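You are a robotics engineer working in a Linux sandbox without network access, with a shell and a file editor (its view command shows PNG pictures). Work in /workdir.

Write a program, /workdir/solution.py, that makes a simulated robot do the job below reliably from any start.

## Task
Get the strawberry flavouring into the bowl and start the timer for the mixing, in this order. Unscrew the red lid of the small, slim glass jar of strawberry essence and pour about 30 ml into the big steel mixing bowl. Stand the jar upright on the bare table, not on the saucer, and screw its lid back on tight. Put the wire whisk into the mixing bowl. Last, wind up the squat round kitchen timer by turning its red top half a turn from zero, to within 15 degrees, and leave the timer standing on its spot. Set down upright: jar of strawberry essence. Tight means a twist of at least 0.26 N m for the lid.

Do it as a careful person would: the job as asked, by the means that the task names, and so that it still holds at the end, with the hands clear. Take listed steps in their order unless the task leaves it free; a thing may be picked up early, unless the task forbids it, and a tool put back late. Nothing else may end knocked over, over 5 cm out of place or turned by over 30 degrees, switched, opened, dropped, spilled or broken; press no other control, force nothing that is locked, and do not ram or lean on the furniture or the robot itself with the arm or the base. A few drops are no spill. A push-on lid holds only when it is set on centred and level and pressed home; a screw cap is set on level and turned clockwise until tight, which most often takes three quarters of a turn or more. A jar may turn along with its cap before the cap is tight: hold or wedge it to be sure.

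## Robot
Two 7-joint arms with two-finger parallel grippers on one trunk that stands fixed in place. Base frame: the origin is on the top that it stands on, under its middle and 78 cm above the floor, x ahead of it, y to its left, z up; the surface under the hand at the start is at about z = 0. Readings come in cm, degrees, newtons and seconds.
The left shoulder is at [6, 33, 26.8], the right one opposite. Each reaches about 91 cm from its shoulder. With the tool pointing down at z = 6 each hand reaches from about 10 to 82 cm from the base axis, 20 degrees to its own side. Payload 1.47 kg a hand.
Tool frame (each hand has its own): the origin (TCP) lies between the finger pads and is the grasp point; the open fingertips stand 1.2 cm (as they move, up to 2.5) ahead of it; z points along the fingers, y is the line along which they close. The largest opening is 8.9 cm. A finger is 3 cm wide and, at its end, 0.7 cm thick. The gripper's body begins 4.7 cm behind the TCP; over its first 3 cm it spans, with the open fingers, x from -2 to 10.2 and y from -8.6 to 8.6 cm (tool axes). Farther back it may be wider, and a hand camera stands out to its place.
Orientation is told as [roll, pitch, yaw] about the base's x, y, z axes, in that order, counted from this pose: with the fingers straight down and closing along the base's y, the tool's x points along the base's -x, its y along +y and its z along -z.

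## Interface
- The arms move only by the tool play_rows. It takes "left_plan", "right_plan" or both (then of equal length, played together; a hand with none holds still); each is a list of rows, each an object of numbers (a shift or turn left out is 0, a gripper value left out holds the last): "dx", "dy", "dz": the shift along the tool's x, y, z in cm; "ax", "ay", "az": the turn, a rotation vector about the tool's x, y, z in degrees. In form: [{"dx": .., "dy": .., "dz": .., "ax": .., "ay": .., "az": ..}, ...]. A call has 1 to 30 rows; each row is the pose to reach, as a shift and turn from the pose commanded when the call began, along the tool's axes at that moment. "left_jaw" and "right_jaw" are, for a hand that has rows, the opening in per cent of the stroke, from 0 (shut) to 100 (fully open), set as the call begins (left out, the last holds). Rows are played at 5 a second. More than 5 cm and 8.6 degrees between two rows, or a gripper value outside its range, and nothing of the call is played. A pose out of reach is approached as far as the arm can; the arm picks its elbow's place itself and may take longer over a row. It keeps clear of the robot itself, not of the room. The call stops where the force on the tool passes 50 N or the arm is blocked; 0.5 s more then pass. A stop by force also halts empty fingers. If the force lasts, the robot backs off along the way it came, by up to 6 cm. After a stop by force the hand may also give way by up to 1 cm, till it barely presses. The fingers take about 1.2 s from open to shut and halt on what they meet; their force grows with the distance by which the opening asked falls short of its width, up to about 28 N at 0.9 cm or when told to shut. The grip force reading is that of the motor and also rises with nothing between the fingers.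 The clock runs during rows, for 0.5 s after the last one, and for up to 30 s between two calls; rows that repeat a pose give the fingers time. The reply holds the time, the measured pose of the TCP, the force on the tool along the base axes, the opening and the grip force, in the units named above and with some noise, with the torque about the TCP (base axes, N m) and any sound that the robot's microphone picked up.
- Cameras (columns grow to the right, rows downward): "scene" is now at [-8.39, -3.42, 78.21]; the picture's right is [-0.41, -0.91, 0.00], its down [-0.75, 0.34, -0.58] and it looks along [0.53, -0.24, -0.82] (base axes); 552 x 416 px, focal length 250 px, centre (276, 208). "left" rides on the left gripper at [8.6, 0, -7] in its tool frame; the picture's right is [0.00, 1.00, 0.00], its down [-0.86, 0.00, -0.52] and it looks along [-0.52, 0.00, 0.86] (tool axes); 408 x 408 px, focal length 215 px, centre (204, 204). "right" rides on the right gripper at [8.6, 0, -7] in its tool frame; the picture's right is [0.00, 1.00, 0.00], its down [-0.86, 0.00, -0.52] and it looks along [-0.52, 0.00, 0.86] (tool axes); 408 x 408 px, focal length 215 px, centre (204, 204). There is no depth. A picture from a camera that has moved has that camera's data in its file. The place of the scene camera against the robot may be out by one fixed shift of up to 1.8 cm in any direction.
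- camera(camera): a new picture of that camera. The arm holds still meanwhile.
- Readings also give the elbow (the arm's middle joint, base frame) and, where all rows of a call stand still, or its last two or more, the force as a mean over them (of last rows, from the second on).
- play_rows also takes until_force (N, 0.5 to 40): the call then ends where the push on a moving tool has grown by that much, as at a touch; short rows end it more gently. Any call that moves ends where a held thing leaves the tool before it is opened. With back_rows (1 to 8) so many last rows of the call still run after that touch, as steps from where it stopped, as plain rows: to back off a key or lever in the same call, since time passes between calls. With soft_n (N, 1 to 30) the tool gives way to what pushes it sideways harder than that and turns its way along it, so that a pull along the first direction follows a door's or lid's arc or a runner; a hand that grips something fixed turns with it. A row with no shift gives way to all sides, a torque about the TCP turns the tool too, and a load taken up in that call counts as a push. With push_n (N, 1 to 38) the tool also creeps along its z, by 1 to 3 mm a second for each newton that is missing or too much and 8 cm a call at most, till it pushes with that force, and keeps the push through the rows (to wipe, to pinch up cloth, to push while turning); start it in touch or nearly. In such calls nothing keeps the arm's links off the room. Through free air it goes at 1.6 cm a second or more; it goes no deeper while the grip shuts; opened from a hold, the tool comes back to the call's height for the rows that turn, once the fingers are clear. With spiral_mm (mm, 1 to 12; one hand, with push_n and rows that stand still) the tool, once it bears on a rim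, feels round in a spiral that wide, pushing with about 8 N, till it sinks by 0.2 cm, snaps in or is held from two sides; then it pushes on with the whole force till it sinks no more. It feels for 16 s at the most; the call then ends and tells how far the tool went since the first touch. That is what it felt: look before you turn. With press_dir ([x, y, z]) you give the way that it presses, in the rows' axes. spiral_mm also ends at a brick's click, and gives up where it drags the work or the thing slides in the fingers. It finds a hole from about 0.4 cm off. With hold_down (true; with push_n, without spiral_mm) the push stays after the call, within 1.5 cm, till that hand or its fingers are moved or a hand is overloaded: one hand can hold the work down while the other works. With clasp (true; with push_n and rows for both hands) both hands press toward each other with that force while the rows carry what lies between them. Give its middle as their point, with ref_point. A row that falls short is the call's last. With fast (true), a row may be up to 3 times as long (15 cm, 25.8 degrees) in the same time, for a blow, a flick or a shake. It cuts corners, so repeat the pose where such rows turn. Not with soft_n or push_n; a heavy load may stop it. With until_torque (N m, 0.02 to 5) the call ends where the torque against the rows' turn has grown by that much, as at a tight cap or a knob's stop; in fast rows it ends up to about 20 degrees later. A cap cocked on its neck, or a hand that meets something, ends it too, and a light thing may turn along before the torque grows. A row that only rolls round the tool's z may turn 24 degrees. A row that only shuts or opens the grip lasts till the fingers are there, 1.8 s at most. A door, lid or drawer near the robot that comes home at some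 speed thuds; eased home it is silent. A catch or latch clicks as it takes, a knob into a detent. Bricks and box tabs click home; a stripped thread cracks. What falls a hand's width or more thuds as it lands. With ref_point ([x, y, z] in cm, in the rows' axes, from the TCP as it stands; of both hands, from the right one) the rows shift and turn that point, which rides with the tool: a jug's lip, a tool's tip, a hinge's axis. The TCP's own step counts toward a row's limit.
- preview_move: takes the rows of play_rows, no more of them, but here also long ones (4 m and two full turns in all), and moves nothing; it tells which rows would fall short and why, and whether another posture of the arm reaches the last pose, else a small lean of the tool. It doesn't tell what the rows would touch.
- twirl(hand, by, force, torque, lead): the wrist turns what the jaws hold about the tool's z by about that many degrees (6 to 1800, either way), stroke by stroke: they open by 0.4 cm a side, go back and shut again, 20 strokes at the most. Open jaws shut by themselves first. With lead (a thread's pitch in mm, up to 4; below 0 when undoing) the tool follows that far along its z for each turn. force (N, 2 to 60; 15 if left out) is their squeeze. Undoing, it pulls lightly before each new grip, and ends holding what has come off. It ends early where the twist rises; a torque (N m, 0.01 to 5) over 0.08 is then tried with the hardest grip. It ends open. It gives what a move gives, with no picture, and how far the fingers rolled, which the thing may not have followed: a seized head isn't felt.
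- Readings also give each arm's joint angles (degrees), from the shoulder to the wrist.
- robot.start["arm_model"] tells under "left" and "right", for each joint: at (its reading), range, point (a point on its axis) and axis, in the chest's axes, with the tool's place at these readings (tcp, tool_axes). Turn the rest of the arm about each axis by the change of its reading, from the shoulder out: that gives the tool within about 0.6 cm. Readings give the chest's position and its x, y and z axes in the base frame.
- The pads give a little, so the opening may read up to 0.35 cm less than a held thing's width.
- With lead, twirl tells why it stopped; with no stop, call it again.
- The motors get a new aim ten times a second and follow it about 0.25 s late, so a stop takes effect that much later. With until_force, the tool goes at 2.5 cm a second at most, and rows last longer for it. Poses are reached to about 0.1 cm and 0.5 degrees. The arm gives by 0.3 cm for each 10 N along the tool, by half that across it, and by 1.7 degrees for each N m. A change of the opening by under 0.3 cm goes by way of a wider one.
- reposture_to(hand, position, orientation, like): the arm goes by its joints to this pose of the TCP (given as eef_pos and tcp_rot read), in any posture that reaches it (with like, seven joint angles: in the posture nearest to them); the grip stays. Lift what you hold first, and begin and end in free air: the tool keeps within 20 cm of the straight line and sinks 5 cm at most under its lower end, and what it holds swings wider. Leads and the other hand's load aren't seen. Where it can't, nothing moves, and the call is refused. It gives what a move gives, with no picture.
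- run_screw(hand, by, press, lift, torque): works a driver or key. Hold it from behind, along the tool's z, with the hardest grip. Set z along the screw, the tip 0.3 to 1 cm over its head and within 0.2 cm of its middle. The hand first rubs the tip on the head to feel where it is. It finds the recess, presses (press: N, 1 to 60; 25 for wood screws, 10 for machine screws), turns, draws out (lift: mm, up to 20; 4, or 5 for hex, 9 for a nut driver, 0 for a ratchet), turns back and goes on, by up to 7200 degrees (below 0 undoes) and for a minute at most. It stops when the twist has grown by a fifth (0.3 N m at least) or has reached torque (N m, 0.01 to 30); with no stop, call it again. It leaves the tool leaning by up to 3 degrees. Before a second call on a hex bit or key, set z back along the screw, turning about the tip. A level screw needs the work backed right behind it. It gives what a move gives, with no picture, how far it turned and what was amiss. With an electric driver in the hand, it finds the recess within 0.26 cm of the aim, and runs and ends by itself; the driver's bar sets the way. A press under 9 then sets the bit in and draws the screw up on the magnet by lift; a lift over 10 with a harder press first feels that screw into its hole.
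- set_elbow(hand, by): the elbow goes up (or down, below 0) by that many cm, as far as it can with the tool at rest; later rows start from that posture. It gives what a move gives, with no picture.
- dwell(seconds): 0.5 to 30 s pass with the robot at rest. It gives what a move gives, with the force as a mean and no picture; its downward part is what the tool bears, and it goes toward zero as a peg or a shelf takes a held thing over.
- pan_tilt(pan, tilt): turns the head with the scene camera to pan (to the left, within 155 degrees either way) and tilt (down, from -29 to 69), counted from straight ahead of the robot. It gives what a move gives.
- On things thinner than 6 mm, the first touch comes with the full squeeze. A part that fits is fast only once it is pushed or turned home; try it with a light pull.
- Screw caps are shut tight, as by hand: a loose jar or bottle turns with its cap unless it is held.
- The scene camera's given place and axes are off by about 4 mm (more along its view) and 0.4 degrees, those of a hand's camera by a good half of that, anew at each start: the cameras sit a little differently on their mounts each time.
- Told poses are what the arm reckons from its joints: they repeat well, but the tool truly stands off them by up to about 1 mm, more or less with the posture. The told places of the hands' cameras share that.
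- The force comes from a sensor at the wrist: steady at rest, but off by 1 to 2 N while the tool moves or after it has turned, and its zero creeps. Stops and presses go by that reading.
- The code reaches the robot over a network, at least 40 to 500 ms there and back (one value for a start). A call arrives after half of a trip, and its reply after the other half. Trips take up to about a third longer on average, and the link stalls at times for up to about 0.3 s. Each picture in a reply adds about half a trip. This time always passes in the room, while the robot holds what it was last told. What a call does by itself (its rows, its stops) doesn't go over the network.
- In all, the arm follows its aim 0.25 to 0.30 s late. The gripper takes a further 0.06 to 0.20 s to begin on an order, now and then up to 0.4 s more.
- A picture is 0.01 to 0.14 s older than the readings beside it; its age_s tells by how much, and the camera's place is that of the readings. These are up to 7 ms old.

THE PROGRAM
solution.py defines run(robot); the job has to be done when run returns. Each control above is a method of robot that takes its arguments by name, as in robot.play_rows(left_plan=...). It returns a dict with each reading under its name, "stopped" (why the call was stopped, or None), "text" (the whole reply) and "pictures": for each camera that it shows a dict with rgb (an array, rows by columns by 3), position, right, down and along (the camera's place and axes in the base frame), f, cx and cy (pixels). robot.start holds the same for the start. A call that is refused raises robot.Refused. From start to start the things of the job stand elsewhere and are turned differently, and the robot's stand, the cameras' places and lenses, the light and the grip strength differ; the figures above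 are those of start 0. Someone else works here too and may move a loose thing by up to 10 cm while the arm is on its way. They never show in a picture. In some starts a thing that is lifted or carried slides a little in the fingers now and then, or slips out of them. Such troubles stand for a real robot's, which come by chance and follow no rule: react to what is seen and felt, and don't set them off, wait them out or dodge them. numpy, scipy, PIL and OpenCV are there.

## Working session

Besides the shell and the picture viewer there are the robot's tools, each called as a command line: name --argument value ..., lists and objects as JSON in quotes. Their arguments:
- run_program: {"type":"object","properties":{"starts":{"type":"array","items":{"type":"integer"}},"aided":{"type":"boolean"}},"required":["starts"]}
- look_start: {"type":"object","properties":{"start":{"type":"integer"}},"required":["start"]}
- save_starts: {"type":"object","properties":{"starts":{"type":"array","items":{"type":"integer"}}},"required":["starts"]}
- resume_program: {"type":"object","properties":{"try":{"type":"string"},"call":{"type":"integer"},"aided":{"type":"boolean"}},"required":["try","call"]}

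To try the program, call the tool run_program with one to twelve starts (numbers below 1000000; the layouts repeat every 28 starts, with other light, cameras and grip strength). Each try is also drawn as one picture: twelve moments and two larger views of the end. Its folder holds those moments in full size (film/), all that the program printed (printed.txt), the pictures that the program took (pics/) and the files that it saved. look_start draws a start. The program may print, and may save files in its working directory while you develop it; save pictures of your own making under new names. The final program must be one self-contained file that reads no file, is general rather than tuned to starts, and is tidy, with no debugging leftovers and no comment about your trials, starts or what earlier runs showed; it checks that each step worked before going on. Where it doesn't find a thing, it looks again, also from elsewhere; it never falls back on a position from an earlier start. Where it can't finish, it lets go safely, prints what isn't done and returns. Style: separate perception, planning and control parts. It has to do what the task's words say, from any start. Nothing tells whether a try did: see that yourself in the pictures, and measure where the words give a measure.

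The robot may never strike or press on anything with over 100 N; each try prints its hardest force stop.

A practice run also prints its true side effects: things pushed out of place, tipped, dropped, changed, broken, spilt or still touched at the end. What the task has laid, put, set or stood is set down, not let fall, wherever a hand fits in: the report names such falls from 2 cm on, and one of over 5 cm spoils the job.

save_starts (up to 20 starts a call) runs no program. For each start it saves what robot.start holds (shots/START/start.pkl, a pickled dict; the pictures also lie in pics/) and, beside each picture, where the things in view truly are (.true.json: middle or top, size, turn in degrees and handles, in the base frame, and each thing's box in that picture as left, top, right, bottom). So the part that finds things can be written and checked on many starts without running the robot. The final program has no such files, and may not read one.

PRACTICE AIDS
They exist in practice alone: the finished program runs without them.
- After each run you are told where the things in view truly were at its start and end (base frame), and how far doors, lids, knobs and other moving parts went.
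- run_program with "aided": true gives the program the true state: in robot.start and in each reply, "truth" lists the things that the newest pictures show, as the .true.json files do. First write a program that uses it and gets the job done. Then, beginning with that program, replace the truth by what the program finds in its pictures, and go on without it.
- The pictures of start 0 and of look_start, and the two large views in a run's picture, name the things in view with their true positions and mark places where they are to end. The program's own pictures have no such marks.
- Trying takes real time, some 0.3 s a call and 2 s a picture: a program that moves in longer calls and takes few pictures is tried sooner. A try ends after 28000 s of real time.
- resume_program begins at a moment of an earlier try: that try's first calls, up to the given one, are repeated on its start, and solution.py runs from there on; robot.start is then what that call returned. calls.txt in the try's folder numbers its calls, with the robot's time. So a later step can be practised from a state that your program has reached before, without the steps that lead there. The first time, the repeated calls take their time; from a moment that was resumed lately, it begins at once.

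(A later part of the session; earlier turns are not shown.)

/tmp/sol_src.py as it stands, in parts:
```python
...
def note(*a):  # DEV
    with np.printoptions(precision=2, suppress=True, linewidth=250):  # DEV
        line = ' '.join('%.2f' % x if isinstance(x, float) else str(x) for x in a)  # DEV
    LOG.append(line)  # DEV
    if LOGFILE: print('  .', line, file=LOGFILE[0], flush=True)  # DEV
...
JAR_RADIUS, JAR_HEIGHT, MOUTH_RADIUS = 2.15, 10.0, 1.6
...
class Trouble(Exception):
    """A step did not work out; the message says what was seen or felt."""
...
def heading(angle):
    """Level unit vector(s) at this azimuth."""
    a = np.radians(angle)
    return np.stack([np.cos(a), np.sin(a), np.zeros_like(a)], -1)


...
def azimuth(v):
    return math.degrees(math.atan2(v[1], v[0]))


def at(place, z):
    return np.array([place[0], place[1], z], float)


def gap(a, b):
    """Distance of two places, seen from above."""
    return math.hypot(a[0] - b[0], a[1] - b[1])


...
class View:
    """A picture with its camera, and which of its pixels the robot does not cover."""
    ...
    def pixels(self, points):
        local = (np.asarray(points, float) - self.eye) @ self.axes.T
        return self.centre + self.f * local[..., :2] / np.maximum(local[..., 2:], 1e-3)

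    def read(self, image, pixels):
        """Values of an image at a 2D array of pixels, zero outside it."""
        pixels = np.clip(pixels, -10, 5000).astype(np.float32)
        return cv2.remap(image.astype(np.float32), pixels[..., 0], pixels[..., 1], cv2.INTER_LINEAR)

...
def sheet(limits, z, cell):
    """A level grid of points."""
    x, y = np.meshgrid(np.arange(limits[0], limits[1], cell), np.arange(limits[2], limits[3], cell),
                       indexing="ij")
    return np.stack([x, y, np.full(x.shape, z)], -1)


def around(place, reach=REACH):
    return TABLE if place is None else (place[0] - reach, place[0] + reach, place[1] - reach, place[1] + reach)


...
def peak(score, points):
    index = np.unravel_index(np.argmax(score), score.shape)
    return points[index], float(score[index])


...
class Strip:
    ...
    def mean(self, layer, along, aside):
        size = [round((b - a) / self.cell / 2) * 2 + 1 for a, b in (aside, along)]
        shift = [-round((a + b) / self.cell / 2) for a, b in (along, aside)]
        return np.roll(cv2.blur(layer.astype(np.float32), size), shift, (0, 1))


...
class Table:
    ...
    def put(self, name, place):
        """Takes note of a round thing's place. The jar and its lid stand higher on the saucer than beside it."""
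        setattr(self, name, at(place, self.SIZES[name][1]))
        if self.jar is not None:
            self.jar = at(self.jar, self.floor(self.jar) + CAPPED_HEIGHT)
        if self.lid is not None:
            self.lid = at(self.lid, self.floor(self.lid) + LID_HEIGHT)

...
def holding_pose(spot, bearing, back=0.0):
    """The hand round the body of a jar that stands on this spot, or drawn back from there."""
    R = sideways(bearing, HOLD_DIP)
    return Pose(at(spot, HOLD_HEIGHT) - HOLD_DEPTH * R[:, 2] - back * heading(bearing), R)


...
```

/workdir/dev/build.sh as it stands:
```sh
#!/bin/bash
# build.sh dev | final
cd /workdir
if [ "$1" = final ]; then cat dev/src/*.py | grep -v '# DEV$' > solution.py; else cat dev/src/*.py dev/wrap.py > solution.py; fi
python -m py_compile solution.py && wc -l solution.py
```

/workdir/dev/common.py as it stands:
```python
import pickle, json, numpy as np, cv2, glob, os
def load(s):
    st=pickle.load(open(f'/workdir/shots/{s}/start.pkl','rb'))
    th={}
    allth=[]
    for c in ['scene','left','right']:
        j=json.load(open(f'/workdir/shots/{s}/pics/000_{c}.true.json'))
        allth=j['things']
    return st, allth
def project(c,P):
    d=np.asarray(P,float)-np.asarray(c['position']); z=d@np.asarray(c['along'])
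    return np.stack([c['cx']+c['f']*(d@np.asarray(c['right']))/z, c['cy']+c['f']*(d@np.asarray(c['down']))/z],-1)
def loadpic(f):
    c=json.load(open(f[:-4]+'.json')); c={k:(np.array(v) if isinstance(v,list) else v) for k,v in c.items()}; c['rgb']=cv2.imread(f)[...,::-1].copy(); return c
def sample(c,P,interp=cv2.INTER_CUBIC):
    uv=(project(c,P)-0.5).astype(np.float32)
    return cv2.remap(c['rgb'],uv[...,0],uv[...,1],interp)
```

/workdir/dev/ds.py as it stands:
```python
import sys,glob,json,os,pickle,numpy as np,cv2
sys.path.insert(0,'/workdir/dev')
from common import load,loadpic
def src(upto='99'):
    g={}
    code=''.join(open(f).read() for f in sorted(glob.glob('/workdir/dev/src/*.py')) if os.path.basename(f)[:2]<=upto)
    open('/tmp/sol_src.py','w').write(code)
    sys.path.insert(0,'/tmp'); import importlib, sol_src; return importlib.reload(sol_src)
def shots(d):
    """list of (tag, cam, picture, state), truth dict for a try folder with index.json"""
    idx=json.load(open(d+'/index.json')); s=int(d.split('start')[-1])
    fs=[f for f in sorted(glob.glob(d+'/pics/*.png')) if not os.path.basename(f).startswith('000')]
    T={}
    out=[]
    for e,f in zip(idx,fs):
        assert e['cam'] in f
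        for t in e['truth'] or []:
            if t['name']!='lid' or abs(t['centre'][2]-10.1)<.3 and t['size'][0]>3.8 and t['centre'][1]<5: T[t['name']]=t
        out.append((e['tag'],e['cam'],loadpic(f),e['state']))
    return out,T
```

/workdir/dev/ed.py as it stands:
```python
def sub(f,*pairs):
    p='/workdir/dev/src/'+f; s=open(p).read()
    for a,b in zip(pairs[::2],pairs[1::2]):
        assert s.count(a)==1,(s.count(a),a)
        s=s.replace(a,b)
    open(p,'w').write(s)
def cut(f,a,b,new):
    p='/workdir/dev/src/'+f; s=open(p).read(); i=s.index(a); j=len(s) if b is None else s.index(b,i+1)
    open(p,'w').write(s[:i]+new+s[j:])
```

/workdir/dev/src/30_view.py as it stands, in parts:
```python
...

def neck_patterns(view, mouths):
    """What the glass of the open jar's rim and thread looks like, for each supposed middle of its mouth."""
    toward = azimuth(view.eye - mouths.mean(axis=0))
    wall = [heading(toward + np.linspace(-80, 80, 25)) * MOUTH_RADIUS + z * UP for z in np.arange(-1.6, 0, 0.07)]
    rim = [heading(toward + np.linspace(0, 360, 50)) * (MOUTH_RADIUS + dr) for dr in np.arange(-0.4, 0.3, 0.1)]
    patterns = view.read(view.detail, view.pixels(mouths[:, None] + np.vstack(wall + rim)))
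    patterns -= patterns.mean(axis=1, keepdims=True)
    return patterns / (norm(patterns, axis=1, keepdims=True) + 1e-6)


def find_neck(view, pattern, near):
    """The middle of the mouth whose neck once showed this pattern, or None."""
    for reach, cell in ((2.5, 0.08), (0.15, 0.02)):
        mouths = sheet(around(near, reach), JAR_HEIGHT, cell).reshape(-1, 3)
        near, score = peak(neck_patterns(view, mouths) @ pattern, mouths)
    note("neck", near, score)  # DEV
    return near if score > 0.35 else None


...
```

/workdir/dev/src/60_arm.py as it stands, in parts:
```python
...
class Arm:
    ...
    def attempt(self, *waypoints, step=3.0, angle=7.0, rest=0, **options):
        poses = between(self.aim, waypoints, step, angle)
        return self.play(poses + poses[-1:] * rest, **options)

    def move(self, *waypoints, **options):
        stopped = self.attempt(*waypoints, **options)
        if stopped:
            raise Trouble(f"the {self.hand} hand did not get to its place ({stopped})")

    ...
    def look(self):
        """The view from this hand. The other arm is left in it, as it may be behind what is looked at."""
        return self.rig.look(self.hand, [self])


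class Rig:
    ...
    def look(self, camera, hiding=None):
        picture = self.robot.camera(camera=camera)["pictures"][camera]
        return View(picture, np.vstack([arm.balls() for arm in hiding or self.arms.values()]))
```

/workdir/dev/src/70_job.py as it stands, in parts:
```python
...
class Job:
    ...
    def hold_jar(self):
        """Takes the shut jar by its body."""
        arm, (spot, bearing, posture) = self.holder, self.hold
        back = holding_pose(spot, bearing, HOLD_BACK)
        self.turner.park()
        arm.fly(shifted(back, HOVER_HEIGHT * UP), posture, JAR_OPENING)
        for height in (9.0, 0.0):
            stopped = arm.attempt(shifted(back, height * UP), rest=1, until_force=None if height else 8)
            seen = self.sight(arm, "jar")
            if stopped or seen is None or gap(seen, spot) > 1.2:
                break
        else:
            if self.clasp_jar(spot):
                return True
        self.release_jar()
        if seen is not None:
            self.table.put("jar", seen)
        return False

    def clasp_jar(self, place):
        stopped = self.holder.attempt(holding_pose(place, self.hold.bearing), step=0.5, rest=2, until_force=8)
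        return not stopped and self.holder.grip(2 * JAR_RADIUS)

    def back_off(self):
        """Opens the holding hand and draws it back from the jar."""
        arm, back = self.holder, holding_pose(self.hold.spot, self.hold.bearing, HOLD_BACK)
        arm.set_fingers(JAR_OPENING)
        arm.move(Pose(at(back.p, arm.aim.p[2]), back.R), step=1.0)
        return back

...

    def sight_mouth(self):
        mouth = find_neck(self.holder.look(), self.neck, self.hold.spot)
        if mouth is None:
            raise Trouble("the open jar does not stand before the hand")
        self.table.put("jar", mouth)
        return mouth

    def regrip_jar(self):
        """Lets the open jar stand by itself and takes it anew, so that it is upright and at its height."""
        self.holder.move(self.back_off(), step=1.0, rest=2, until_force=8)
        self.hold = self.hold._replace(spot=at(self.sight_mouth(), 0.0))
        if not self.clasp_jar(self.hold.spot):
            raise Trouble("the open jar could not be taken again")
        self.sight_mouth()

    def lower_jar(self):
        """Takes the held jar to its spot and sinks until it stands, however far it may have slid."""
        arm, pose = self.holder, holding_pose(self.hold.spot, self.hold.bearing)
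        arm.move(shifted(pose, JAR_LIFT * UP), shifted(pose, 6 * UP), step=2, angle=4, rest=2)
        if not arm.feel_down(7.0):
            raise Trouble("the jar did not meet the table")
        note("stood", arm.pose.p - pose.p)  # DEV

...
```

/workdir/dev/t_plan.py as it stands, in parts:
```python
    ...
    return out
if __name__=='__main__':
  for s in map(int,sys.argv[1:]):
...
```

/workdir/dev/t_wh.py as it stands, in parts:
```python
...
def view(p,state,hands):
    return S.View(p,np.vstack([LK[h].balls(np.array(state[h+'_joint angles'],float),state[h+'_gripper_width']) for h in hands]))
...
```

```bash
cd /workdir; for s in 80 76 75 77; do echo == $s; grep -E "^  \. |STOP" runs/015_start$s/log.txt | grep -v -E "fit top|roll |red top|STOP stopped" | cut -c1-110 | tail -n +5; done; grep -v "    T " runs/015_start80/log.txt | cut -c1-175 | tail -62
```

```text
== 80
  . STEP unscrew the lid
  . centred jar [ 26.   -22.95  11.  ] [0.04 0.09 0.  ]
  . residual 0.14
  . rim 7.50 [ 25.55 -22.15   2.  ] 0.41 0.22705592
  . rim 12.90 [ 59.9 -20.7  12.5] 0.42 0.22977097
  . hold [23.  -5.5  0. ] -160 1 55.00 4.13
  . centred jar [22.9  -5.36 10.4 ] [0.06 0.06 0.  ]
  . residual 0.06
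  . pull 220.00 -7.80
  . pull 275.00 -1.95
  . lid on 0.07 0.00
  . STEP pour the essence
  . rim 12.90 [ 60.7 -20.3  12.5] 0.50 0.21145293
  . pour [(np.float64(14.687688404892171), -80), (np.float64(14.740357966474527), -70)]
  . rim 12.90 [ 60.6 -20.4  12.5] 0.57 0.23505697
  . puddle before 0.00
  . puddle 1.00
  . STEP stand the jar
  . stood [ 0.   -0.04 -0.01]
  . neck [22.89 -5.51 10.  ] 0.31
  . TROUBLE the open jar does not stand before the hand
== 76
  . STEP unscrew the lid
  . centred jar [ 34.94 -14.86  11.  ] [ 0.04 -0.02  0.  ]
  . residual 0.17
  . rim 7.50 [ 33.6 -14.3   2. ] 0.35 0.26704118
  . rim 12.90 [69.1 -7.1 12.5] 0.44 0.22201829
  . hold [21.5  0.5  0. ] -180 0 90.00 3.52
  . centred jar [21.46  0.31 10.4 ] [ 0.03 -0.04  0.  ]
  . residual 0.11
  . pull 270.00 -4.79
  . pull 360.00 -0.21
  . lid on 0.00 0.06
  . STEP pour the essence
  . rim 12.90 [69.9 -6.7 12.5] 0.42 0.19081604
  . pour [(0, -70), (np.float64(4.158440547729036), -65)]
  . rim 12.90 [69.8 -6.8 12.5] 0.48 0.27547348
  . puddle before 0.00
  . puddle 0.96
  . STEP stand the jar
  . stood [-0.03  0.    0.2 ]
  . neck [21.11  0.23 10.  ] 0.27
  . TROUBLE the open jar does not stand before the hand
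== 75
  . STEP unscrew the lid
  . centred jar [ 26.69 -23.03  11.  ] [-0.14 -0.2   0.  ]
  . residual 0.11
  . rim 7.50 [ 26.45 -22.8    2.  ] 0.38 0.22633037
  . rim 12.90 [ 58.7 -22.3  12.5] 0.42 0.2214567
  . hold [24.5 -7.   0. ] -170 2 65.00 4.11
  . centred jar [24.52 -7.03 10.4 ] [-0.08 -0.18  0.  ]
  . residual 0.02
  . pull 195.00 -6.30
  . pull 260.00 -6.27
  . pull 325.00 -0.36
  . lid on 0.04 0.00
  . STEP pour the essence
  . rim 12.90 [ 60.3 -21.9  12.5] 0.42 0.2891419
  . pour [(np.float64(15.982965288693805), -85), (np.float64(16.348877480013655), -80)]
  . rim 12.90 [ 60.6 -22.   12.5] 0.54 0.2756198
  . puddle before 0.00
  . puddle 0.99
  . STEP stand the jar
  . stood [ 0.03 -0.02 -0.05]
  . neck [25.49 -6.93 10.  ] 0.30
  . TROUBLE the open jar does not stand before the hand
== 77
  . STEP unscrew the lid
  . centred jar [ 34.94 -15.59  11.  ] [-0.18 -0.05  0.  ]
  . residual 0.03
  . rim 7.50 [ 34.55 -14.65   2.  ] 0.39 0.24855402
  . rim 12.90 [ 67.9 -11.9  12.5] 0.42 0.2681265
  . hold [45.5 -8.5  0. ] -110 1 55.00 2.70
  . centred jar [45.43 -8.51 10.4 ] [-0.17 -0.08  0.  ]
  . residual 0.05
  . pull 220.00 -4.01
  . pull 275.00 -2.34
  . lid on 0.05 0.00
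  . STEP pour the essence
  . rim 12.90 [ 69.1 -11.5  12.5] 0.45 0.24868828
  . pour [(np.float64(7.04903231425407), -75), (np.float64(7.402472818701568), -70)]
  . rim 12.90 [ 69.  -11.6  12.5] 0.50 0.2499302
  . puddle before 0.00
  . puddle 0.96
  . STEP stand the jar
  . stood [ 0.02 -0.05  0.02]
  . neck [45.35 -8.87 10.  ] 0.26
  . TROUBLE the open jar does not stand before the hand
65 137.8 play  R [22.88,-5.39,11.48] [0.0,0.0,38.3] w3.93 g27.2 F[0.35,-4.59,1.93] M[-0.14,0.0,-0.03] q[57,-18,1,156,1,42,-160]
66 139.9 play  R [22.85,-5.46,11.67] [0.0,0.1,38.2] w3.93 g26.6 F[0.78,-2.8,-5.87] M[-0.1,0.04,-0.01] q[57,-18,1,156,1,43,-160]
  . pull 220.00 -7.80
67 141.1 play  R [22.85,-5.35,11.49] [0.0,0.1,38.2] w3.93 g27.0 F[0.0,-5.6,0.0] M[-0.15,0.02,-0.01] q[57,-18,2,156,1,42,-160]
68 143.5 play {'right_jaw': 58.56} R [22.88,-5.38,11.5] [0.0,0.1,38.3] w5.2 g0.0 F[0.02,-1.18,-0.31] M[0.04,0.08,0.01] q[57,-18,1,156,1,42,-160]
69 145.4 play  R [22.87,-5.3,11.47] [0.2,0.0,-16.8] w5.2 g0.1 F[-0.1,-0.08,0.11] M[0.0,-0.03,-0.02] q[49,-18,10,156,5,42,-108]
70 147.7 play {'right_jaw': 0.0} R [22.87,-5.33,11.47] [0.1,0.0,-16.7] w3.87 g26.9 F[-0.01,-0.5,0.26] M[0.02,0.02,0.0] q[49,-18,10,156,5,42,-108]
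71 151.3 play  R [22.85,-5.33,11.54] [0.0,-0.2,38.2] w3.87 g27.0 F[1.33,-3.96,1.35] M[-0.07,0.01,0.0] q[57,-18,1,156,1,42,-160]
72 153.4 play  R [22.91,-5.34,11.88] [0.1,-0.3,38.1] w3.87 g27.2 F[0.32,-2.19,-0.6] M[0.01,0.03,0.01] q[57,-19,1,156,1,43,-160]
  . pull 275.00 -1.95
73 155.6 play {'until_force': 8} R [22.88,-5.28,13.55] [0.2,-0.4,38.1] w3.87 g27.0 F[0.2,0.0,-0.1] M[0.0,0.03,-0.01] q[57,-21,1,154,1,46,-160]
74 157.1 play  R [22.83,-5.29,16.07] [0.1,0.0,38.1] w3.87 g27.3 F[-0.1,-0.4,0.0] M[0.05,-0.01,0.0] q[57,-24,1,152,1,52,-160]
  . roll [ 25.85 -22.65   3.3 ] 270 207.05 4.46
75 162.7 play  R [25.78,-22.55,5.1] [0.0,0.1,-32.8] w3.87 g26.8 F[-0.4,0.2,0.1] M[-0.05,-0.04,-0.01] q[30,-29,-3,178,-3,32,-118]
76 165.9 play {'until_force': 3.0} R [25.85,-22.57,3.3] [0.0,0.1,-32.9] w3.87 g26.4 F[0.1,0.0,0.4] M[0.0,-0.01,0.01] q[30,-23,-3,178,-3,25,-118]
    STOP stopped in row 11 (right hand): the force on the tool changed by as much as was asked; the commanded pose now lies on the row's line, as far along as 
77 167.6 play {'right_jaw': 69.82} R [25.85,-22.57,3.3] [0.0,0.1,-32.9] w6.2 g0.1 F[0.04,0.04,0.07] M[0.02,-0.01,0.01] q[30,-23,-3,178,-3,25,-118]
78 169.8 play  R [25.78,-22.65,21.05] [0.1,0.0,-32.8] w6.2 g0.0 F[0.2,0.0,-0.1] M[-0.01,0.02,-0.01] q[31,-53,-3,161,-2,72,-117]
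79 pic left
  . lid on 0.07 0.00
80 pic left
  . STEP pour the essence
81 172.8 play  R [25.76,-22.61,33.99] [0.1,0.0,-32.8] w6.2 g0.0 F[-0.1,0.0,0.1] M[0.0,-0.04,-0.02] q[31,-50,-2,138,-1,92,-117]
82 178.1 repo  R [54.87,-41.01,38.05] [0.2,0.0,74.9] w6.2 g0.0 F[0.0,0.3,-0.2] M[-0.04,-0.03,0.01] q[-6,5,-4,86,0,89,96]
83 179.4 play {'right_jaw': 100.0} R [54.7,-40.96,37.95] [-0.3,0.1,75.0] w8.88 g0.0 F[-0.1,0.2,-0.1] M[-0.02,-0.04,-0.01] q[-6,4,-4,88,0,88,96]
84 pic right
85 pic scene
  . rim 12.90 [ 60.7 -20.3  12.5] 0.50 0.21145293
86 185.5 play  L [23.7,-5.23,22.7] [0.8,77.9,20.8] w4.2 g27.5 F[0.4,-0.4,-2.1] M[0.01,0.06,-0.09] q[31,22,4,112,55,104,-142]
  . pour [(np.float64(14.687688404892171), -80), (np.float64(14.740357966474527), -70)]
87 191.5 play  L [56.98,-20.12,23.7] [1.0,77.9,101.0] w4.2 g27.1 F[1.3,-0.1,-2.61] M[-0.11,0.02,-0.17] q[37,32,0,95,112,46,-132]
88 pic left
89 pic right
90 pic scene
  . rim 12.90 [ 60.6 -20.4  12.5] 0.57 0.23505697
91 pic right
  . puddle before 0.00
92 201.0 play  L [53.71,-20.72,19.61] [88.9,5.6,177.9] w4.2 g27.7 F[0.3,0.0,-3.4] M[-0.26,0.04,-0.12] q[27,42,8,95,110,64,-58]
93 206.9 dwel {'seconds': 5.0}
94 213.3 play  L [57.04,-20.1,23.65] [0.1,77.9,99.9] w4.2 g27.0 F[1.06,-0.07,-2.75] M[-0.16,0.02,-0.18] q[36,33,1,95,112,46,-132]
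95 pic right
  . puddle 1.00
  . STEP stand the jar
96 pic right
97 pic scene
  . red top 5.30 [ 40.75 -11.75   5.3 ] 0.88
98 221.9 play  L [23.73,-5.23,11.17] [-0.6,78.0,19.3] w4.2 g27.4 F[0.28,0.23,-2.61] M[-0.03,0.1,0.02] q[33,36,3,111,53,96,-152]
99 228.9 play {'until_force': 3.0} L [23.73,-5.26,5.2] [-0.7,78.0,19.2] w4.2 g26.9 F[-0.1,-0.2,-1.1] M[0.03,-0.07,-0.02] q[34,45,2,108,53,93,-157]
100 230.2 play {'until_force': 3.0} L [23.74,-5.27,5.16] [-0.5,78.0,19.4] w4.2 g26.8 F[0.2,0.0,0.1] M[0.03,0.01,-0.02] q[34,45,2,108,53,93,-157]
    STOP stopped in row 2 (left hand): the force on the tool changed by as much as was asked; the commanded pose now lies on the row's line, as far along as th
  . stood [ 0.   -0.04 -0.01]
101 232.0 play {'left_jaw': 81.08} L [23.74,-5.27,5.15] [-0.5,78.0,19.4] w7.24 g0.0 F[0.17,-0.08,-0.1] M[0.0,0.02,-0.02] q[34,45,2,108,53,93,-157]
102 233.8 play  L [26.53,-4.1,5.08] [-0.4,78.0,19.5] w7.24 g0.1 F[0.2,0.1,-0.1] M[-0.01,0.01,0.01] q[32,47,2,104,51,96,-156]
103 235.3 play {'until_force': 8} L [26.6,-4.17,5.2] [-0.5,78.0,19.4] w7.24 g0.0 F[-0.33,-0.05,-0.2] M[-0.01,0.04,0.0] q[32,47,2,103,51,96,-156]
104 pic left
  . neck [22.89 -5.51 10.  ] 0.31
  . TROUBLE the open jar does not stand before the hand
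105 237.4 play {'right_jaw': 100.0} R [54.7,-40.97,37.97] [-0.3,0.1,75.0] w8.88 g0.1 F[-0.15,0.1,-0.16] M[-0.02,-0.06,0.0] q[-6,4,-4,88,0,88,96]
106 240.2 repo  R [39.75,-36.69,37.15] [0.5,-0.1,-179.0] w8.88 g0.1 F[-0.4,0.5,-0.3] M[-0.08,-0.07,-0.01] q[77,-53,-46,115,-37,105,33]
107 241.7 play {'left_jaw': 100.0} L [26.6,-4.17,5.19] [-0.5,78.0,19.4] w8.88 g0.1 F[-0.13,-0.18,-0.21] M[0.0,0.03,-0.02] q[32,47,2,103,51,96,-156]
108 243.9 play  L [26.57,-4.18,20.98] [1.3,78.0,21.3] w8.88 g0.0 F[-0.3,-0.1,-0.2] M[-0.01,0.02,-0.01] q[30,27,2,108,53,106,-144]
109 245.6 play  L [26.53,-4.23,34.02] [0.9,77.9,20.9] w8.88 g0.0 F[-0.4,0.0,-0.1] M[-0.01,0.0,0.02] q[28,16,4,103,57,116,-130]
```

```bash
cd /workdir; for s in 80 76 75 77; do grep -E "pic left|lid on|neck" runs/015_start$s/log.txt | tail -8 | tr '\n' ';'; echo; done; cat dev/pics.py
```

```text
36 pic left;38 pic left;79 pic left;  . lid on 0.07 0.00;80 pic left;88 pic left;104 pic left;  . neck [22.89 -5.51 10.  ] 0.31;
36 pic left;38 pic left;75 pic left;  . lid on 0.00 0.06;76 pic left;85 pic left;101 pic left;  . neck [21.11  0.23 10.  ] 0.27;
36 pic left;38 pic left;81 pic left;  . lid on 0.04 0.00;82 pic left;90 pic left;106 pic left;  . neck [25.49 -6.93 10.  ] 0.30;
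36 pic left;38 pic left;79 pic left;  . lid on 0.05 0.00;80 pic left;88 pic left;104 pic left;  . neck [45.35 -8.87 10.  ] 0.26;
"""pics.py cols scale run_start:tag,tag[@x0,y0,x1,y1] ..."""
import sys,json,glob,os,cv2,numpy as np
cols,sc=int(sys.argv[1]),float(sys.argv[2]); ims=[]
for a in sys.argv[3:]:
    a,_,box=a.partition('@'); d,tags=a.split(':'); d='/workdir/runs/'+d.replace('_','_start')
    idx=json.load(open(d+'/index.json')); fs=[f for f in sorted(glob.glob(d+'/pics/*.png')) if not os.path.basename(f).startswith('000')]
    m={e['tag']:f for e,f in zip(idx,fs)}
    for t in tags.split(','):
        im=cv2.imread(m[t])
        if box: x0,y0,x1,y1=map(int,box.split(',')); im=im[y0:y1,x0:x1]
        im=cv2.resize(im,None,fx=sc,fy=sc,interpolation=cv2.INTER_CUBIC if sc>1 else cv2.INTER_AREA)
        cv2.putText(im,d.split('start')[-1]+':'+t,(3,14),0,0.5,(0,255,255),1); ims.append(im)
H=max(i.shape[0] for i in ims); W=max(i.shape[1] for i in ims); rows=-(-len(ims)//cols)
out=np.zeros((rows*H,cols*W,3),np.uint8)
for k,im in enumerate(ims): out[k//cols*H:k//cols*H+im.shape[0],k%cols*W:k%cols*W+im.shape[1]]=im
cv2.imwrite('/tmp/m.png',out)
```

```bash
cd /workdir; rm -f /tmp/m.png; B=@104,40,304,340; python dev/pics.py 4 2.3 015_80:80,104$B 015_76:76,101$B 015_75:82,106$B 015_77:80,104$B
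```

```text
(no output)
```

View /tmp/m.png

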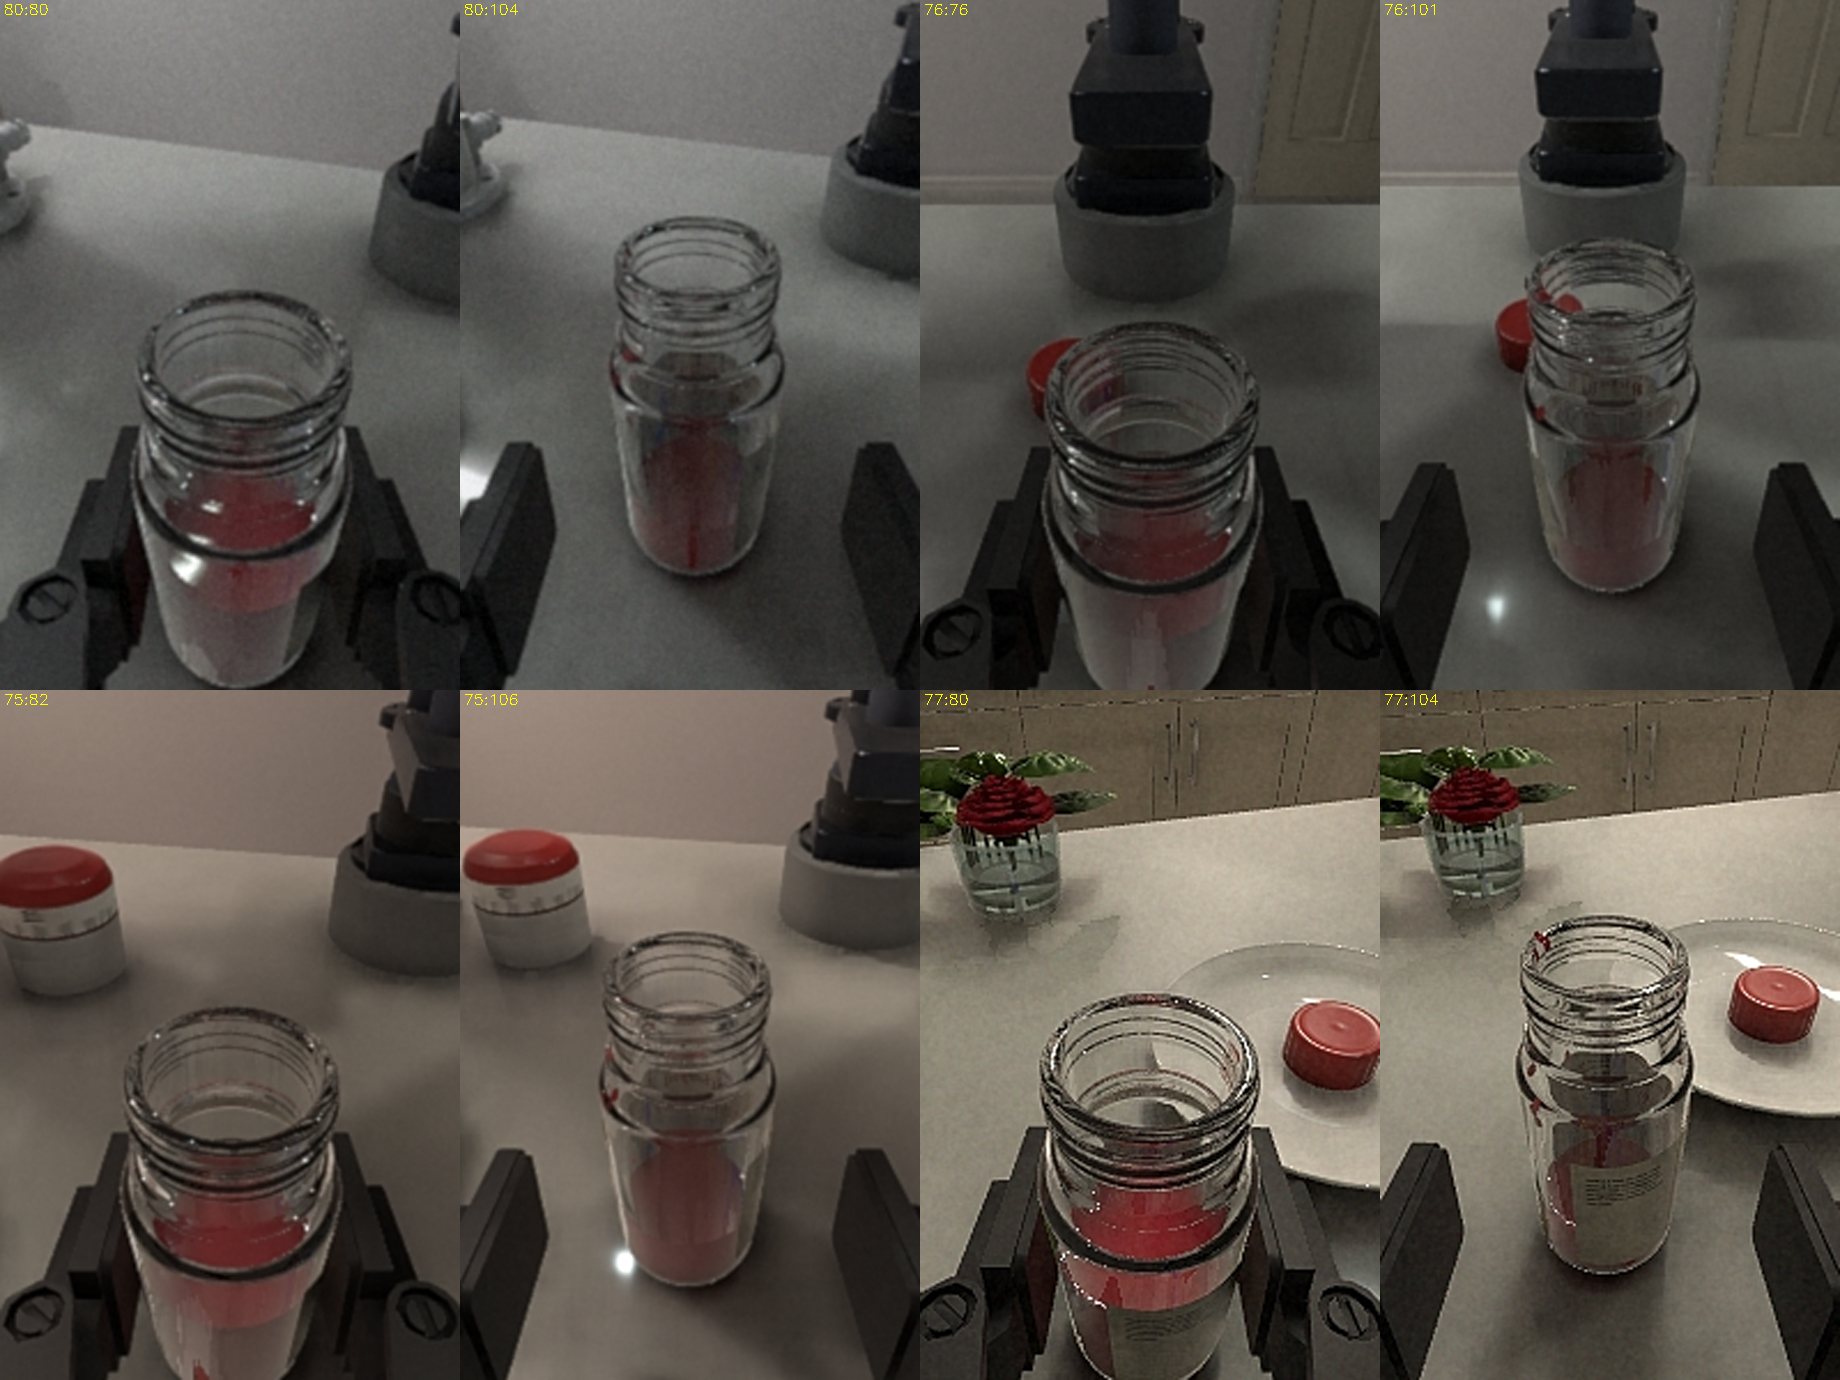

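```bash
cd /workdir/dev; cat > t_neck.py <<'E'
import sys; sys.path.insert(0,'/workdir/dev')
from ds import *
S=src('59'); np.set_printoptions(precision=2,suppress=True,linewidth=220)
def mouth_scores(view,mouths):
    toward=S.azimuth(view.eye-mouths.mean(axis=0))
    busy=cv2.GaussianBlur(np.abs(view.detail),(0,0),1.0)
    def ring(radii,angles):
        pts=np.vstack([S.heading(toward+angles)*r for r in radii])
        return np.log(view.read(busy,view.pixels(mouths[:,None]+pts))+0.02).mean(axis=1)
    far=np.linspace(80,280,41)
    return ring((1.4,1.5,1.6),np.arange(0,360,6))-ring((1.9,2.05),far)
def views(d):
    idx=json.load(open(d+'/index.json')); fs=[f for f in sorted(glob.glob(d+'/pics/*.png')) if not os.path.basename(f).startswith('000')]
    return {e['tag']:(f,e) for e,f in zip(idx,fs)}
if __name__=='__main__':
  for a in sys.argv[1:]:
    d,tags=a.split(':'); m=views('/workdir/runs/'+d.replace('_','_start'))
    for t in tags.split(','):
        f,e=m[t]; v=S.View(loadpic(f),np.zeros((0,4)))
        c=np.array([x['centre'] for x in e['truth'] if x['name'].startswith('jar')][0])
        ms=S.sheet(S.around(c,3.0),10.0,0.08).reshape(-1,3); sc=mouth_scores(v,ms); p,s=S.peak(sc,ms)
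        print(d,t,'err',(p-c)[:2],'score %.2f'%s,'second %.2f'%sc[np.linalg.norm(ms-p,axis=1)>0.8].max())
E
python t_neck.py 015_80:80,104 015_76:76,101 015_75:82,106 015_77:80,104
```

```text
015_80 80 err [-0.28  0.12] score 1.29 second 1.13
015_80 104 err [-0.76 -0.04] score 0.96 second 0.67
015_76 76 err [ 0.52 -0.12] score 1.40 second 0.82
015_76 101 err [ 0.76 -0.04] score 1.22 second 0.67
015_75 82 err [0.36 0.04] score 1.53 second 0.96
015_75 106 err [0.44 0.2 ] score 1.15 second 0.69
015_77 80 err [0.12 0.12] score 1.56 second 1.02
015_77 104 err [0.04 0.12] score 1.10 second 0.82
```

```bash
cd /workdir/dev; python - <<'E'
import sys; sys.path.insert(0,'/workdir/dev')
from ed import *
sub('30_view.py','''def neck_patterns(view, mouths):''','''def find_mouth(view, near):
    """The middle of the open jar's mouth, roughly: a busy ring with a calm one beyond it. Or None."""
    mouths = sheet(around(near, 3.5), JAR_HEIGHT, 0.1).reshape(-1, 3)
    busy, toward = np.log(cv2.GaussianBlur(np.abs(view.detail), (0, 0), 1.0) + 0.02), azimuth(view.eye - near)
    rim = np.vstack([heading(np.arange(0, 360, 6)) * (MOUTH_RADIUS + dr) for dr in (-0.2, -0.1, 0.0)])
    beyond = np.vstack([heading(toward + np.linspace(80, 280, 41)) * (MOUTH_RADIUS + dr) for dr in (0.3, 0.45)])
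    on, off = (view.read(busy, view.pixels(mouths[:, None] + ring)).mean(axis=1) for ring in (rim, beyond))
    mouth, score = peak(on - off, mouths)
    note("mouth", mouth, score)  # DEV
    return mouth if score > 0.5 else None


def neck_patterns(view, mouths):''','''def find_neck(view, pattern, near):
    """The middle of the mouth whose neck once showed this pattern, or None."""
    for reach, cell in ((2.5, 0.08), (0.15, 0.02)):''','''def fit_neck(view, pattern, near):
    """The middle of the mouth whose neck once showed this pattern in the same grip, or None."""
    for reach, cell in ((1.5, 0.06), (0.1, 0.02)):''')
cut('70_job.py','    def sight_mouth(self):','    def lower_jar(self):','''    def regrip_jar(self):
        """Lets the open jar stand by itself and takes it anew, so that it is upright and at its height."""
        self.holder.move(self.back_off(), step=1.0, rest=2, until_force=8)
        mouth = find_mouth(self.holder.look(), self.hold.spot)
        if mouth is None:
            raise Trouble("the open jar does not stand before the hand")
        if gap(mouth, self.hold.spot) > 1.2:
            self.hold = self.hold._replace(spot=at(mouth, 0.0))
        if not self.clasp_jar():
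            raise Trouble("the open jar could not be taken again")
        mouth = fit_neck(self.holder.look(), self.neck, self.hold.spot)
        self.table.put("jar", self.hold.spot if mouth is None else mouth)

''')
sub('70_job.py','''            if self.clasp_jar(spot):''','''            if self.clasp_jar():''','''    def clasp_jar(self, place):
        stopped = self.holder.attempt(holding_pose(place, self.hold.bearing), step=0.5, rest=2, until_force=8)''','''    def clasp_jar(self):
        stopped = self.holder.attempt(holding_pose(self.hold.spot, self.hold.bearing), step=0.5, rest=2, until_force=8)''')
E
cd ..; dev/build.sh dev
```

```text
1675 solution.py
```

run_program --starts '[80,76,75,77]' --aided true

```text
start 80: the program ran to its end; ended at 567 s after 254 calls; force stops 0; side effects: none; picture: runs/016_start80/film.png
truly, at the start (base frame, cm): jar of strawberry essence middle [26.1, -23.0, 5.6], turned -90.0 degrees; steel mixing bowl middle [61.2, -20.6, 6.3], turned -90.0 degrees; work table top [32.0, 20.0, 0.0], turned -90.0 degrees; whisk middle [51.1, 12.2, 2.7], turned 0.0 degrees; dial middle [41.2, -12.2, 4.8], turned to 0.0 degrees (shut 0.0, open 355.0); lid middle [26.1, -23.0, 10.1], turned -90.0 degrees; lid middle [66.6, 18.0, 26.8], turned -90.0 degrees; kitchen timer middle [41.2, -12.2, 1.7], turned 159.0 degrees; saucer middle [26.1, -23.0, 1.0], turned -90.0 degrees; sunflower oil bottle middle [66.6, 18.0, 13.7], turned -90.0 degrees; rose middle [39.8, -41.2, 4.0], turned -90.0 degrees; sieve middle [32.8, 25.6, 2.7], turned -146.0 degrees; dish of oil middle [63.1, 5.0, 2.3], turned -90.0 degrees; leafy cutting middle [39.9, -44.3, 4.3], turned -90.0 degrees; glass plate middle [37.4, 27.4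, 1.1], turned -90.0 degrees; small glass middle [40.0, -42.0, 2.3], turned -90.0 degrees
truly, at the end (base frame, cm): jar of strawberry essence middle [22.9, -5.4, 5.0], turned -89.0 degrees; steel mixing bowl middle [61.2, -20.6, 6.3], turned -90.0 degrees; work table top [32.0, 20.0, 0.0], turned -90.0 degrees; whisk middle [56.6, -23.5, 9.8], turned 37.0 degrees; dial middle [41.0, -12.3, 4.8], turned to 179.1 degrees (shut 0.0, open 355.0); lid middle [22.9, -5.4, 9.5], turned -150.0 degrees; kitchen timer middle [41.0, -12.3, 1.7], turned 157.0 degrees; lid middle [66.6, 18.0, 26.8], turned -90.0 degrees; sieve middle [32.8, 25.6, 2.7], turned -146.0 degrees; lid middle [65.1, 38.0, 9.5], turned -85.0 degrees; glass plate middle [37.4, 27.4, 1.1], turned -90.0 degrees; saucer middle [26.1, -23.0, 1.0], turned -90.0 degrees; spoon middle [36.1, 51.5, 0.9], turned 6.0 degrees; lid middle [67.6, 30.0, 9.5], turned -100.0 degrees; pastry brush middle [56.1, 42.0, 0.6], turned -90.0 degrees; rose middle [39.8, -41.2, 4.0], turned -90.0 degrees
truly, parts that move: dial turns from 0 (shut) to 355 (open) degrees: 0 at the start, 0 to 179.8 on the way, 179.1 at the end

start 76: the program ran to its end; ended at 396 s after 208 calls; force stops 0; side effects: none; picture: runs/016_start76/film.png
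truly, at the start (base frame, cm): jar of strawberry essence middle [35.0, -14.8, 5.6], turned -90.0 degrees; steel mixing bowl middle [70.8, -7.1, 6.3], turned -83.0 degrees; work table top [37.0, 25.0, 0.0], turned -90.0 degrees; whisk middle [60.0, 20.4, 2.7], turned 0.0 degrees; dial middle [42.7, 10.9, 4.8], turned to 0.0 degrees (shut 0.0, open 355.0); lid middle [35.0, -14.8, 10.1], turned -90.0 degrees; lid middle [75.5, 26.2, 26.8], turned -90.0 degrees; kitchen timer middle [42.7, 10.9, 1.7], turned -178.0 degrees; saucer middle [35.0, -14.8, 1.0], turned -90.0 degrees; sieve middle [41.7, 33.8, 2.7], turned -146.0 degrees; rose middle [44.8, -36.2, 4.0], turned -90.0 degrees; glass plate middle [46.2, 35.6, 1.1], turned -90.0 degrees; leafy cutting middle [44.9, -39.3, 4.3], turned -90.0 degrees; small glass middle [45.0, -37.0, 2.3], turned -90.0 degrees; sunflower oil bottle middle [75.5, 26.2, 13.7], turned -90.0 degrees
truly, at the end (base frame, cm): jar of strawberry essence middle [21.6, 0.5, 5.0], turned -90.0 degrees; steel mixing bowl middle [70.8, -7.1, 6.3], turned -83.0 degrees; work table top [37.0, 25.0, 0.0], turned -90.0 degrees; whisk middle [65.5, -8.5, 9.8], turned 21.0 degrees; dial middle [42.4, 10.7, 4.8], turned to 184.3 degrees (shut 0.0, open 355.0); rose middle [44.8, -36.2, 4.0], turned -90.0 degrees; leafy cutting middle [44.9, -39.3, 4.3], turned -90.0 degrees; kitchen timer middle [42.4, 10.7, 1.7], turned -176.0 degrees; lid middle [21.6, 0.5, 9.5], turned -14.0 degrees; small glass middle [45.0, -37.0, 2.3], turned -90.0 degrees; sieve middle [41.7, 33.8, 2.7], turned -146.0 degrees; glass plate middle [46.2, 35.6, 1.1], turned -90.0 degrees; saucer middle [35.0, -14.8, 1.0], turned -90.0 degrees; sunflower oil bottle middle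 [75.5, 26.2, 13.7], turned -90.0 degrees; dish of oil middle [72.0, 13.1, 2.3], turned -90.0 degrees
truly, parts that move: dial turns from 0 (shut) to 355 (open) degrees: 0 at the start, 0 to 184.8 on the way, 184.3 at the end

start 75: the program ran to its end; ended at 534 s after 259 calls; force stops 0; side effects: none; picture: runs/016_start75/film.png
truly, at the start (base frame, cm): jar of strawberry essence middle [26.8, -23.0, 5.6], turned -90.0 degrees; steel mixing bowl middle [60.9, -22.2, 6.3], turned -89.0 degrees; work table top [32.0, 20.0, 0.0], turned -90.0 degrees; whisk middle [51.7, 12.2, 2.7], turned 0.0 degrees; dial middle [7.6, -19.2, 4.8], turned to 0.0 degrees (shut 0.0, open 355.0); lid middle [26.8, -23.0, 10.1], turned -90.0 degrees; lid middle [67.3, 18.0, 26.8], turned -90.0 degrees; sieve middle [33.4, 25.6, 2.7], turned -146.0 degrees; glass plate middle [38.0, 27.4, 1.1], turned -90.0 degrees; rose middle [39.8, -41.2, 4.0], turned -90.0 degrees
truly, at the end (base frame, cm): jar of strawberry essence middle [24.5, -6.9, 5.0], turned -92.0 degrees; steel mixing bowl middle [60.9, -22.2, 6.3], turned -89.0 degrees; work table top [32.0, 20.0, 0.0], turned -90.0 degrees; whisk middle [55.6, -23.0, 9.7], turned 11.0 degrees; dial middle [7.7, -19.3, 4.8], turned to 177.1 degrees (shut 0.0, open 355.0); lid middle [24.5, -6.9, 9.5], turned -98.0 degrees; rose middle [39.8, -41.2, 4.0], turned -90.0 degrees; kitchen timer middle [7.7, -19.3, 1.7], turned -26.0 degrees; leafy cutting middle [39.9, -44.3, 4.3], turned -90.0 degrees; saucer middle [26.8, -23.0, 1.0], turned -90.0 degrees
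truly, parts that move: dial turns from 0 (shut) to 355 (open) degrees: 0 at the start, 0 to 177.8 on the way, 177.1 at the end

start 77: the program ran to its end; ended at 486 s after 240 calls; force stops 0; side effects: none; picture: runs/016_start77/film.png
truly, at the start (base frame, cm): jar of strawberry essence middle [35.0, -15.6, 5.6], turned -90.0 degrees; steel mixing bowl middle [69.3, -12.0, 6.3], turned 29.0 degrees; work table top [37.0, 25.0, 0.0], turned -90.0 degrees; whisk middle [60.0, 19.6, 2.7], turned 0.0 degrees; dial middle [26.4, 2.4, 4.8], turned to 0.0 degrees (shut 0.0, open 355.0); lid middle [35.0, -15.6, 10.1], turned -90.0 degrees; kitchen timer middle [26.4, 2.4, 1.7], turned -49.0 degrees; saucer middle [35.0, -15.6, 1.0], turned -90.0 degrees; lid middle [75.5, 25.4, 26.8], turned -90.0 degrees; rose middle [44.8, -36.2, 4.0], turned -90.0 degrees; sieve middle [41.7, 32.9, 2.7], turned -146.0 degrees; leafy cutting middle [44.9, -39.3, 4.3], turned -90.0 degrees; glass plate middle [46.2, 34.7, 1.1], turned -90.0 degrees
truly, at the end (base frame, cm): jar of strawberry essence middle [45.5, -8.5, 5.0], turned -93.0 degrees; steel mixing bowl middle [69.3, -12.0, 6.3], turned 29.0 degrees; work table top [37.0, 25.0, 0.0], turned -90.0 degrees; whisk middle [64.0, -10.7, 9.8], turned -8.0 degrees; dial middle [26.4, 2.3, 4.8], turned to 179.5 degrees (shut 0.0, open 355.0); rose middle [44.8, -36.2, 4.0], turned -90.0 degrees; leafy cutting middle [44.9, -39.3, 4.3], turned -90.0 degrees; kitchen timer middle [26.4, 2.3, 1.7], turned -52.0 degrees; lid middle [45.5, -8.5, 9.5], turned -80.0 degrees; small glass middle [45.0, -37.0, 2.3], turned -90.0 degrees; saucer middle [35.0, -15.6, 1.0], turned -90.0 degrees
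truly, parts that move: dial turns from 0 (shut) to 355 (open) degrees: 0 at the start, 0 to 180.1 on the way, 179.5 at the end
```

```bash
cd /workdir; cat > dev/notes.sh <<'E'
#!/bin/bash
# notes.sh run [starts] : compact notes of each try
r=$1; shift
ds=""; if [ $# = 0 ]; then ds=$(ls -d /workdir/runs/${r}_start*); else for s in "$@"; do ds="$ds /workdir/runs/${r}_start$s"; done; fi
for d in $ds; do echo "== ${d##*start}: $(grep -E '^  \. |REFUSED' $d/log.txt | grep -v -E 'fit top|\. roll |red top|\. rim |\. pour |whisk plans|puddle before 0.00|\. hold |STEP' | sed -E 's/^  \. //; s/centred ([a-z]+) \[[^]]*\] \[[^]]*\]/c-\1/; s/ +/ /g; s/\[ /[/g; s/(mouth|neck) \[[^]]*\]/\1/; s/\.00\b//g; s/residual/res/' | cut -c1-110 | tr '\n' ';')"; done
E
chmod +x dev/notes.sh; dev/notes.sh 016
```

```text
== 75: whisk [43.99 11.87 1.4 ] 8 1.40;c-jar;res 0.04;c-jar;res 0.04;pull 195 -7.43;pull 260 -8.64;pull 325 -0.25;lid on 0.04 0;puddle 0.98;stood [-0.07 -0.07 -0.01];mouth 1.08;neck 0.84;c-lid;res 0.04;seat [0.07 -0.04 1.2 ];spiral [0.49 -0.26 0.04];lid on 0.70 0.70;lid on 1 0.94;c-jar;res 0.02;screw 64.94 False;screw 129.88 False;screw 194.83 False;screw 247.77 True;tight 0.45;whisk plan right 75 11.39;whisk fit [44.58 12.06 1.4 ] 0 0.44;whisk fit [44.48 11.86 1.4 ] 0 0.42;whisk down True [0.09 0.16 -0.08];whisk fit [51.64 -23.76 16.66] 192 0.48;c-timer;res 0.17;wound 30.20;wound 60.30;wound 90.70;wound 120.90;wound 151.50;wound 182.10;
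== 76: whisk [51.2 19.95 1.4 ] 0 1.50;c-jar;res 0.13;c-jar;res 0.09;pull 270 -6.61;pull 360 -0.28;lid on 0 0;puddle 0.96;stood [0.01 0.03 0.02];mouth 1.24;neck 0.80;c-lid;res 0.14;seat [-0.08 -0.08 0.03];lid on 0.64 0.65;lid on 1 0.96;c-jar;res 0.15;screw 74.71 False;screw 149.53 False;screw 224.74 False;screw 248.06 True;tight 0.44;whisk plan right 65 22.34;whisk fit [52.6 19.95 1.4 ] 0 0.47;whisk fit [52.5 19.95 1.4 ] 0 0.47;whisk down True [-0.03 -0. -0.32];whisk fit [60.63 -10.46 15.68] 200 0.46;c-timer;res 0.26;wound 182.50;
== 77: whisk [51.9 19.25 1.4 ] 0 1.50;c-jar;res 0.02;c-jar;res 0.03;pull 220 -5.32;pull 275 -0.21;lid on 0.05 0.02;puddle 0.98;stood [0.03 -0.03 0.02];mouth 1.15;neck 0.89;c-lid;res 0.05;seat [-0.01 -0.11 1.16];spiral [-0.03 -0.08 0. ];lid on 0.41 0.48;lid on 0.89 0.93;c-jar;res 0.04;screw 55.10 False;screw 110.30 False;screw 165.30 False;screw 220.50 False;screw 252 True;tight 0.44;whisk plan right 47 -5.90;whisk fit [52.89 19.25 1.4 ] 0 0.38;whisk fit [52.78 19.15 1.4 ] 0 0.43;whisk down True [0.07 0.14 -0.17];whisk fit [46.16 -15.5 7.94] 240 0.43;whisk [39.64 22.84 1.4 ] 16 0.63;whisk [39.31 22.74 1.4 ] 16 0.58;whisk [20.18 -14.02 1.4 ] 240 0.66;c-timer;res 0.19;wound 182.50;
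== 80: whisk [43.2 12.47 1.4 ] 8 1.50;c-jar;res 0.12;c-jar;res 0.11;pull 220 -7.37;pull 275 0.15;lid on 0.05 0;puddle 1;stood [-0.01 -0.02 0.04];mouth 0.97;neck 0.87;c-lid;res 0.17;seat [0. 0.03 0.05];lid on 0.54 0.56;lid on 0.84 0.85;c-jar;res 0.19;screw 64.88 False;screw 129.97 False;screw 195.15 False;screw 251.64 True;tight 0.47;whisk plan right 75 37.99;whisk fit [43.8 11.67 1.4 ] 0 0.50;whisk fit [43.5 11.77 1.4 ] 0 0.42;whisk down True [0.04 0. -0.72];whisk fit [39.75 -35.13 5.76] 216 0.54;whisk [18.61 -16.75 1.4 ] 240 0.54;whisk [19.61 -15.71 1.4 ] 240 0.54;whisk [65.71 0.94 1.4 ] 216 0.56;c-timer;res 0.18;wound 60.80;wound 121.40;wound 182.60;
```

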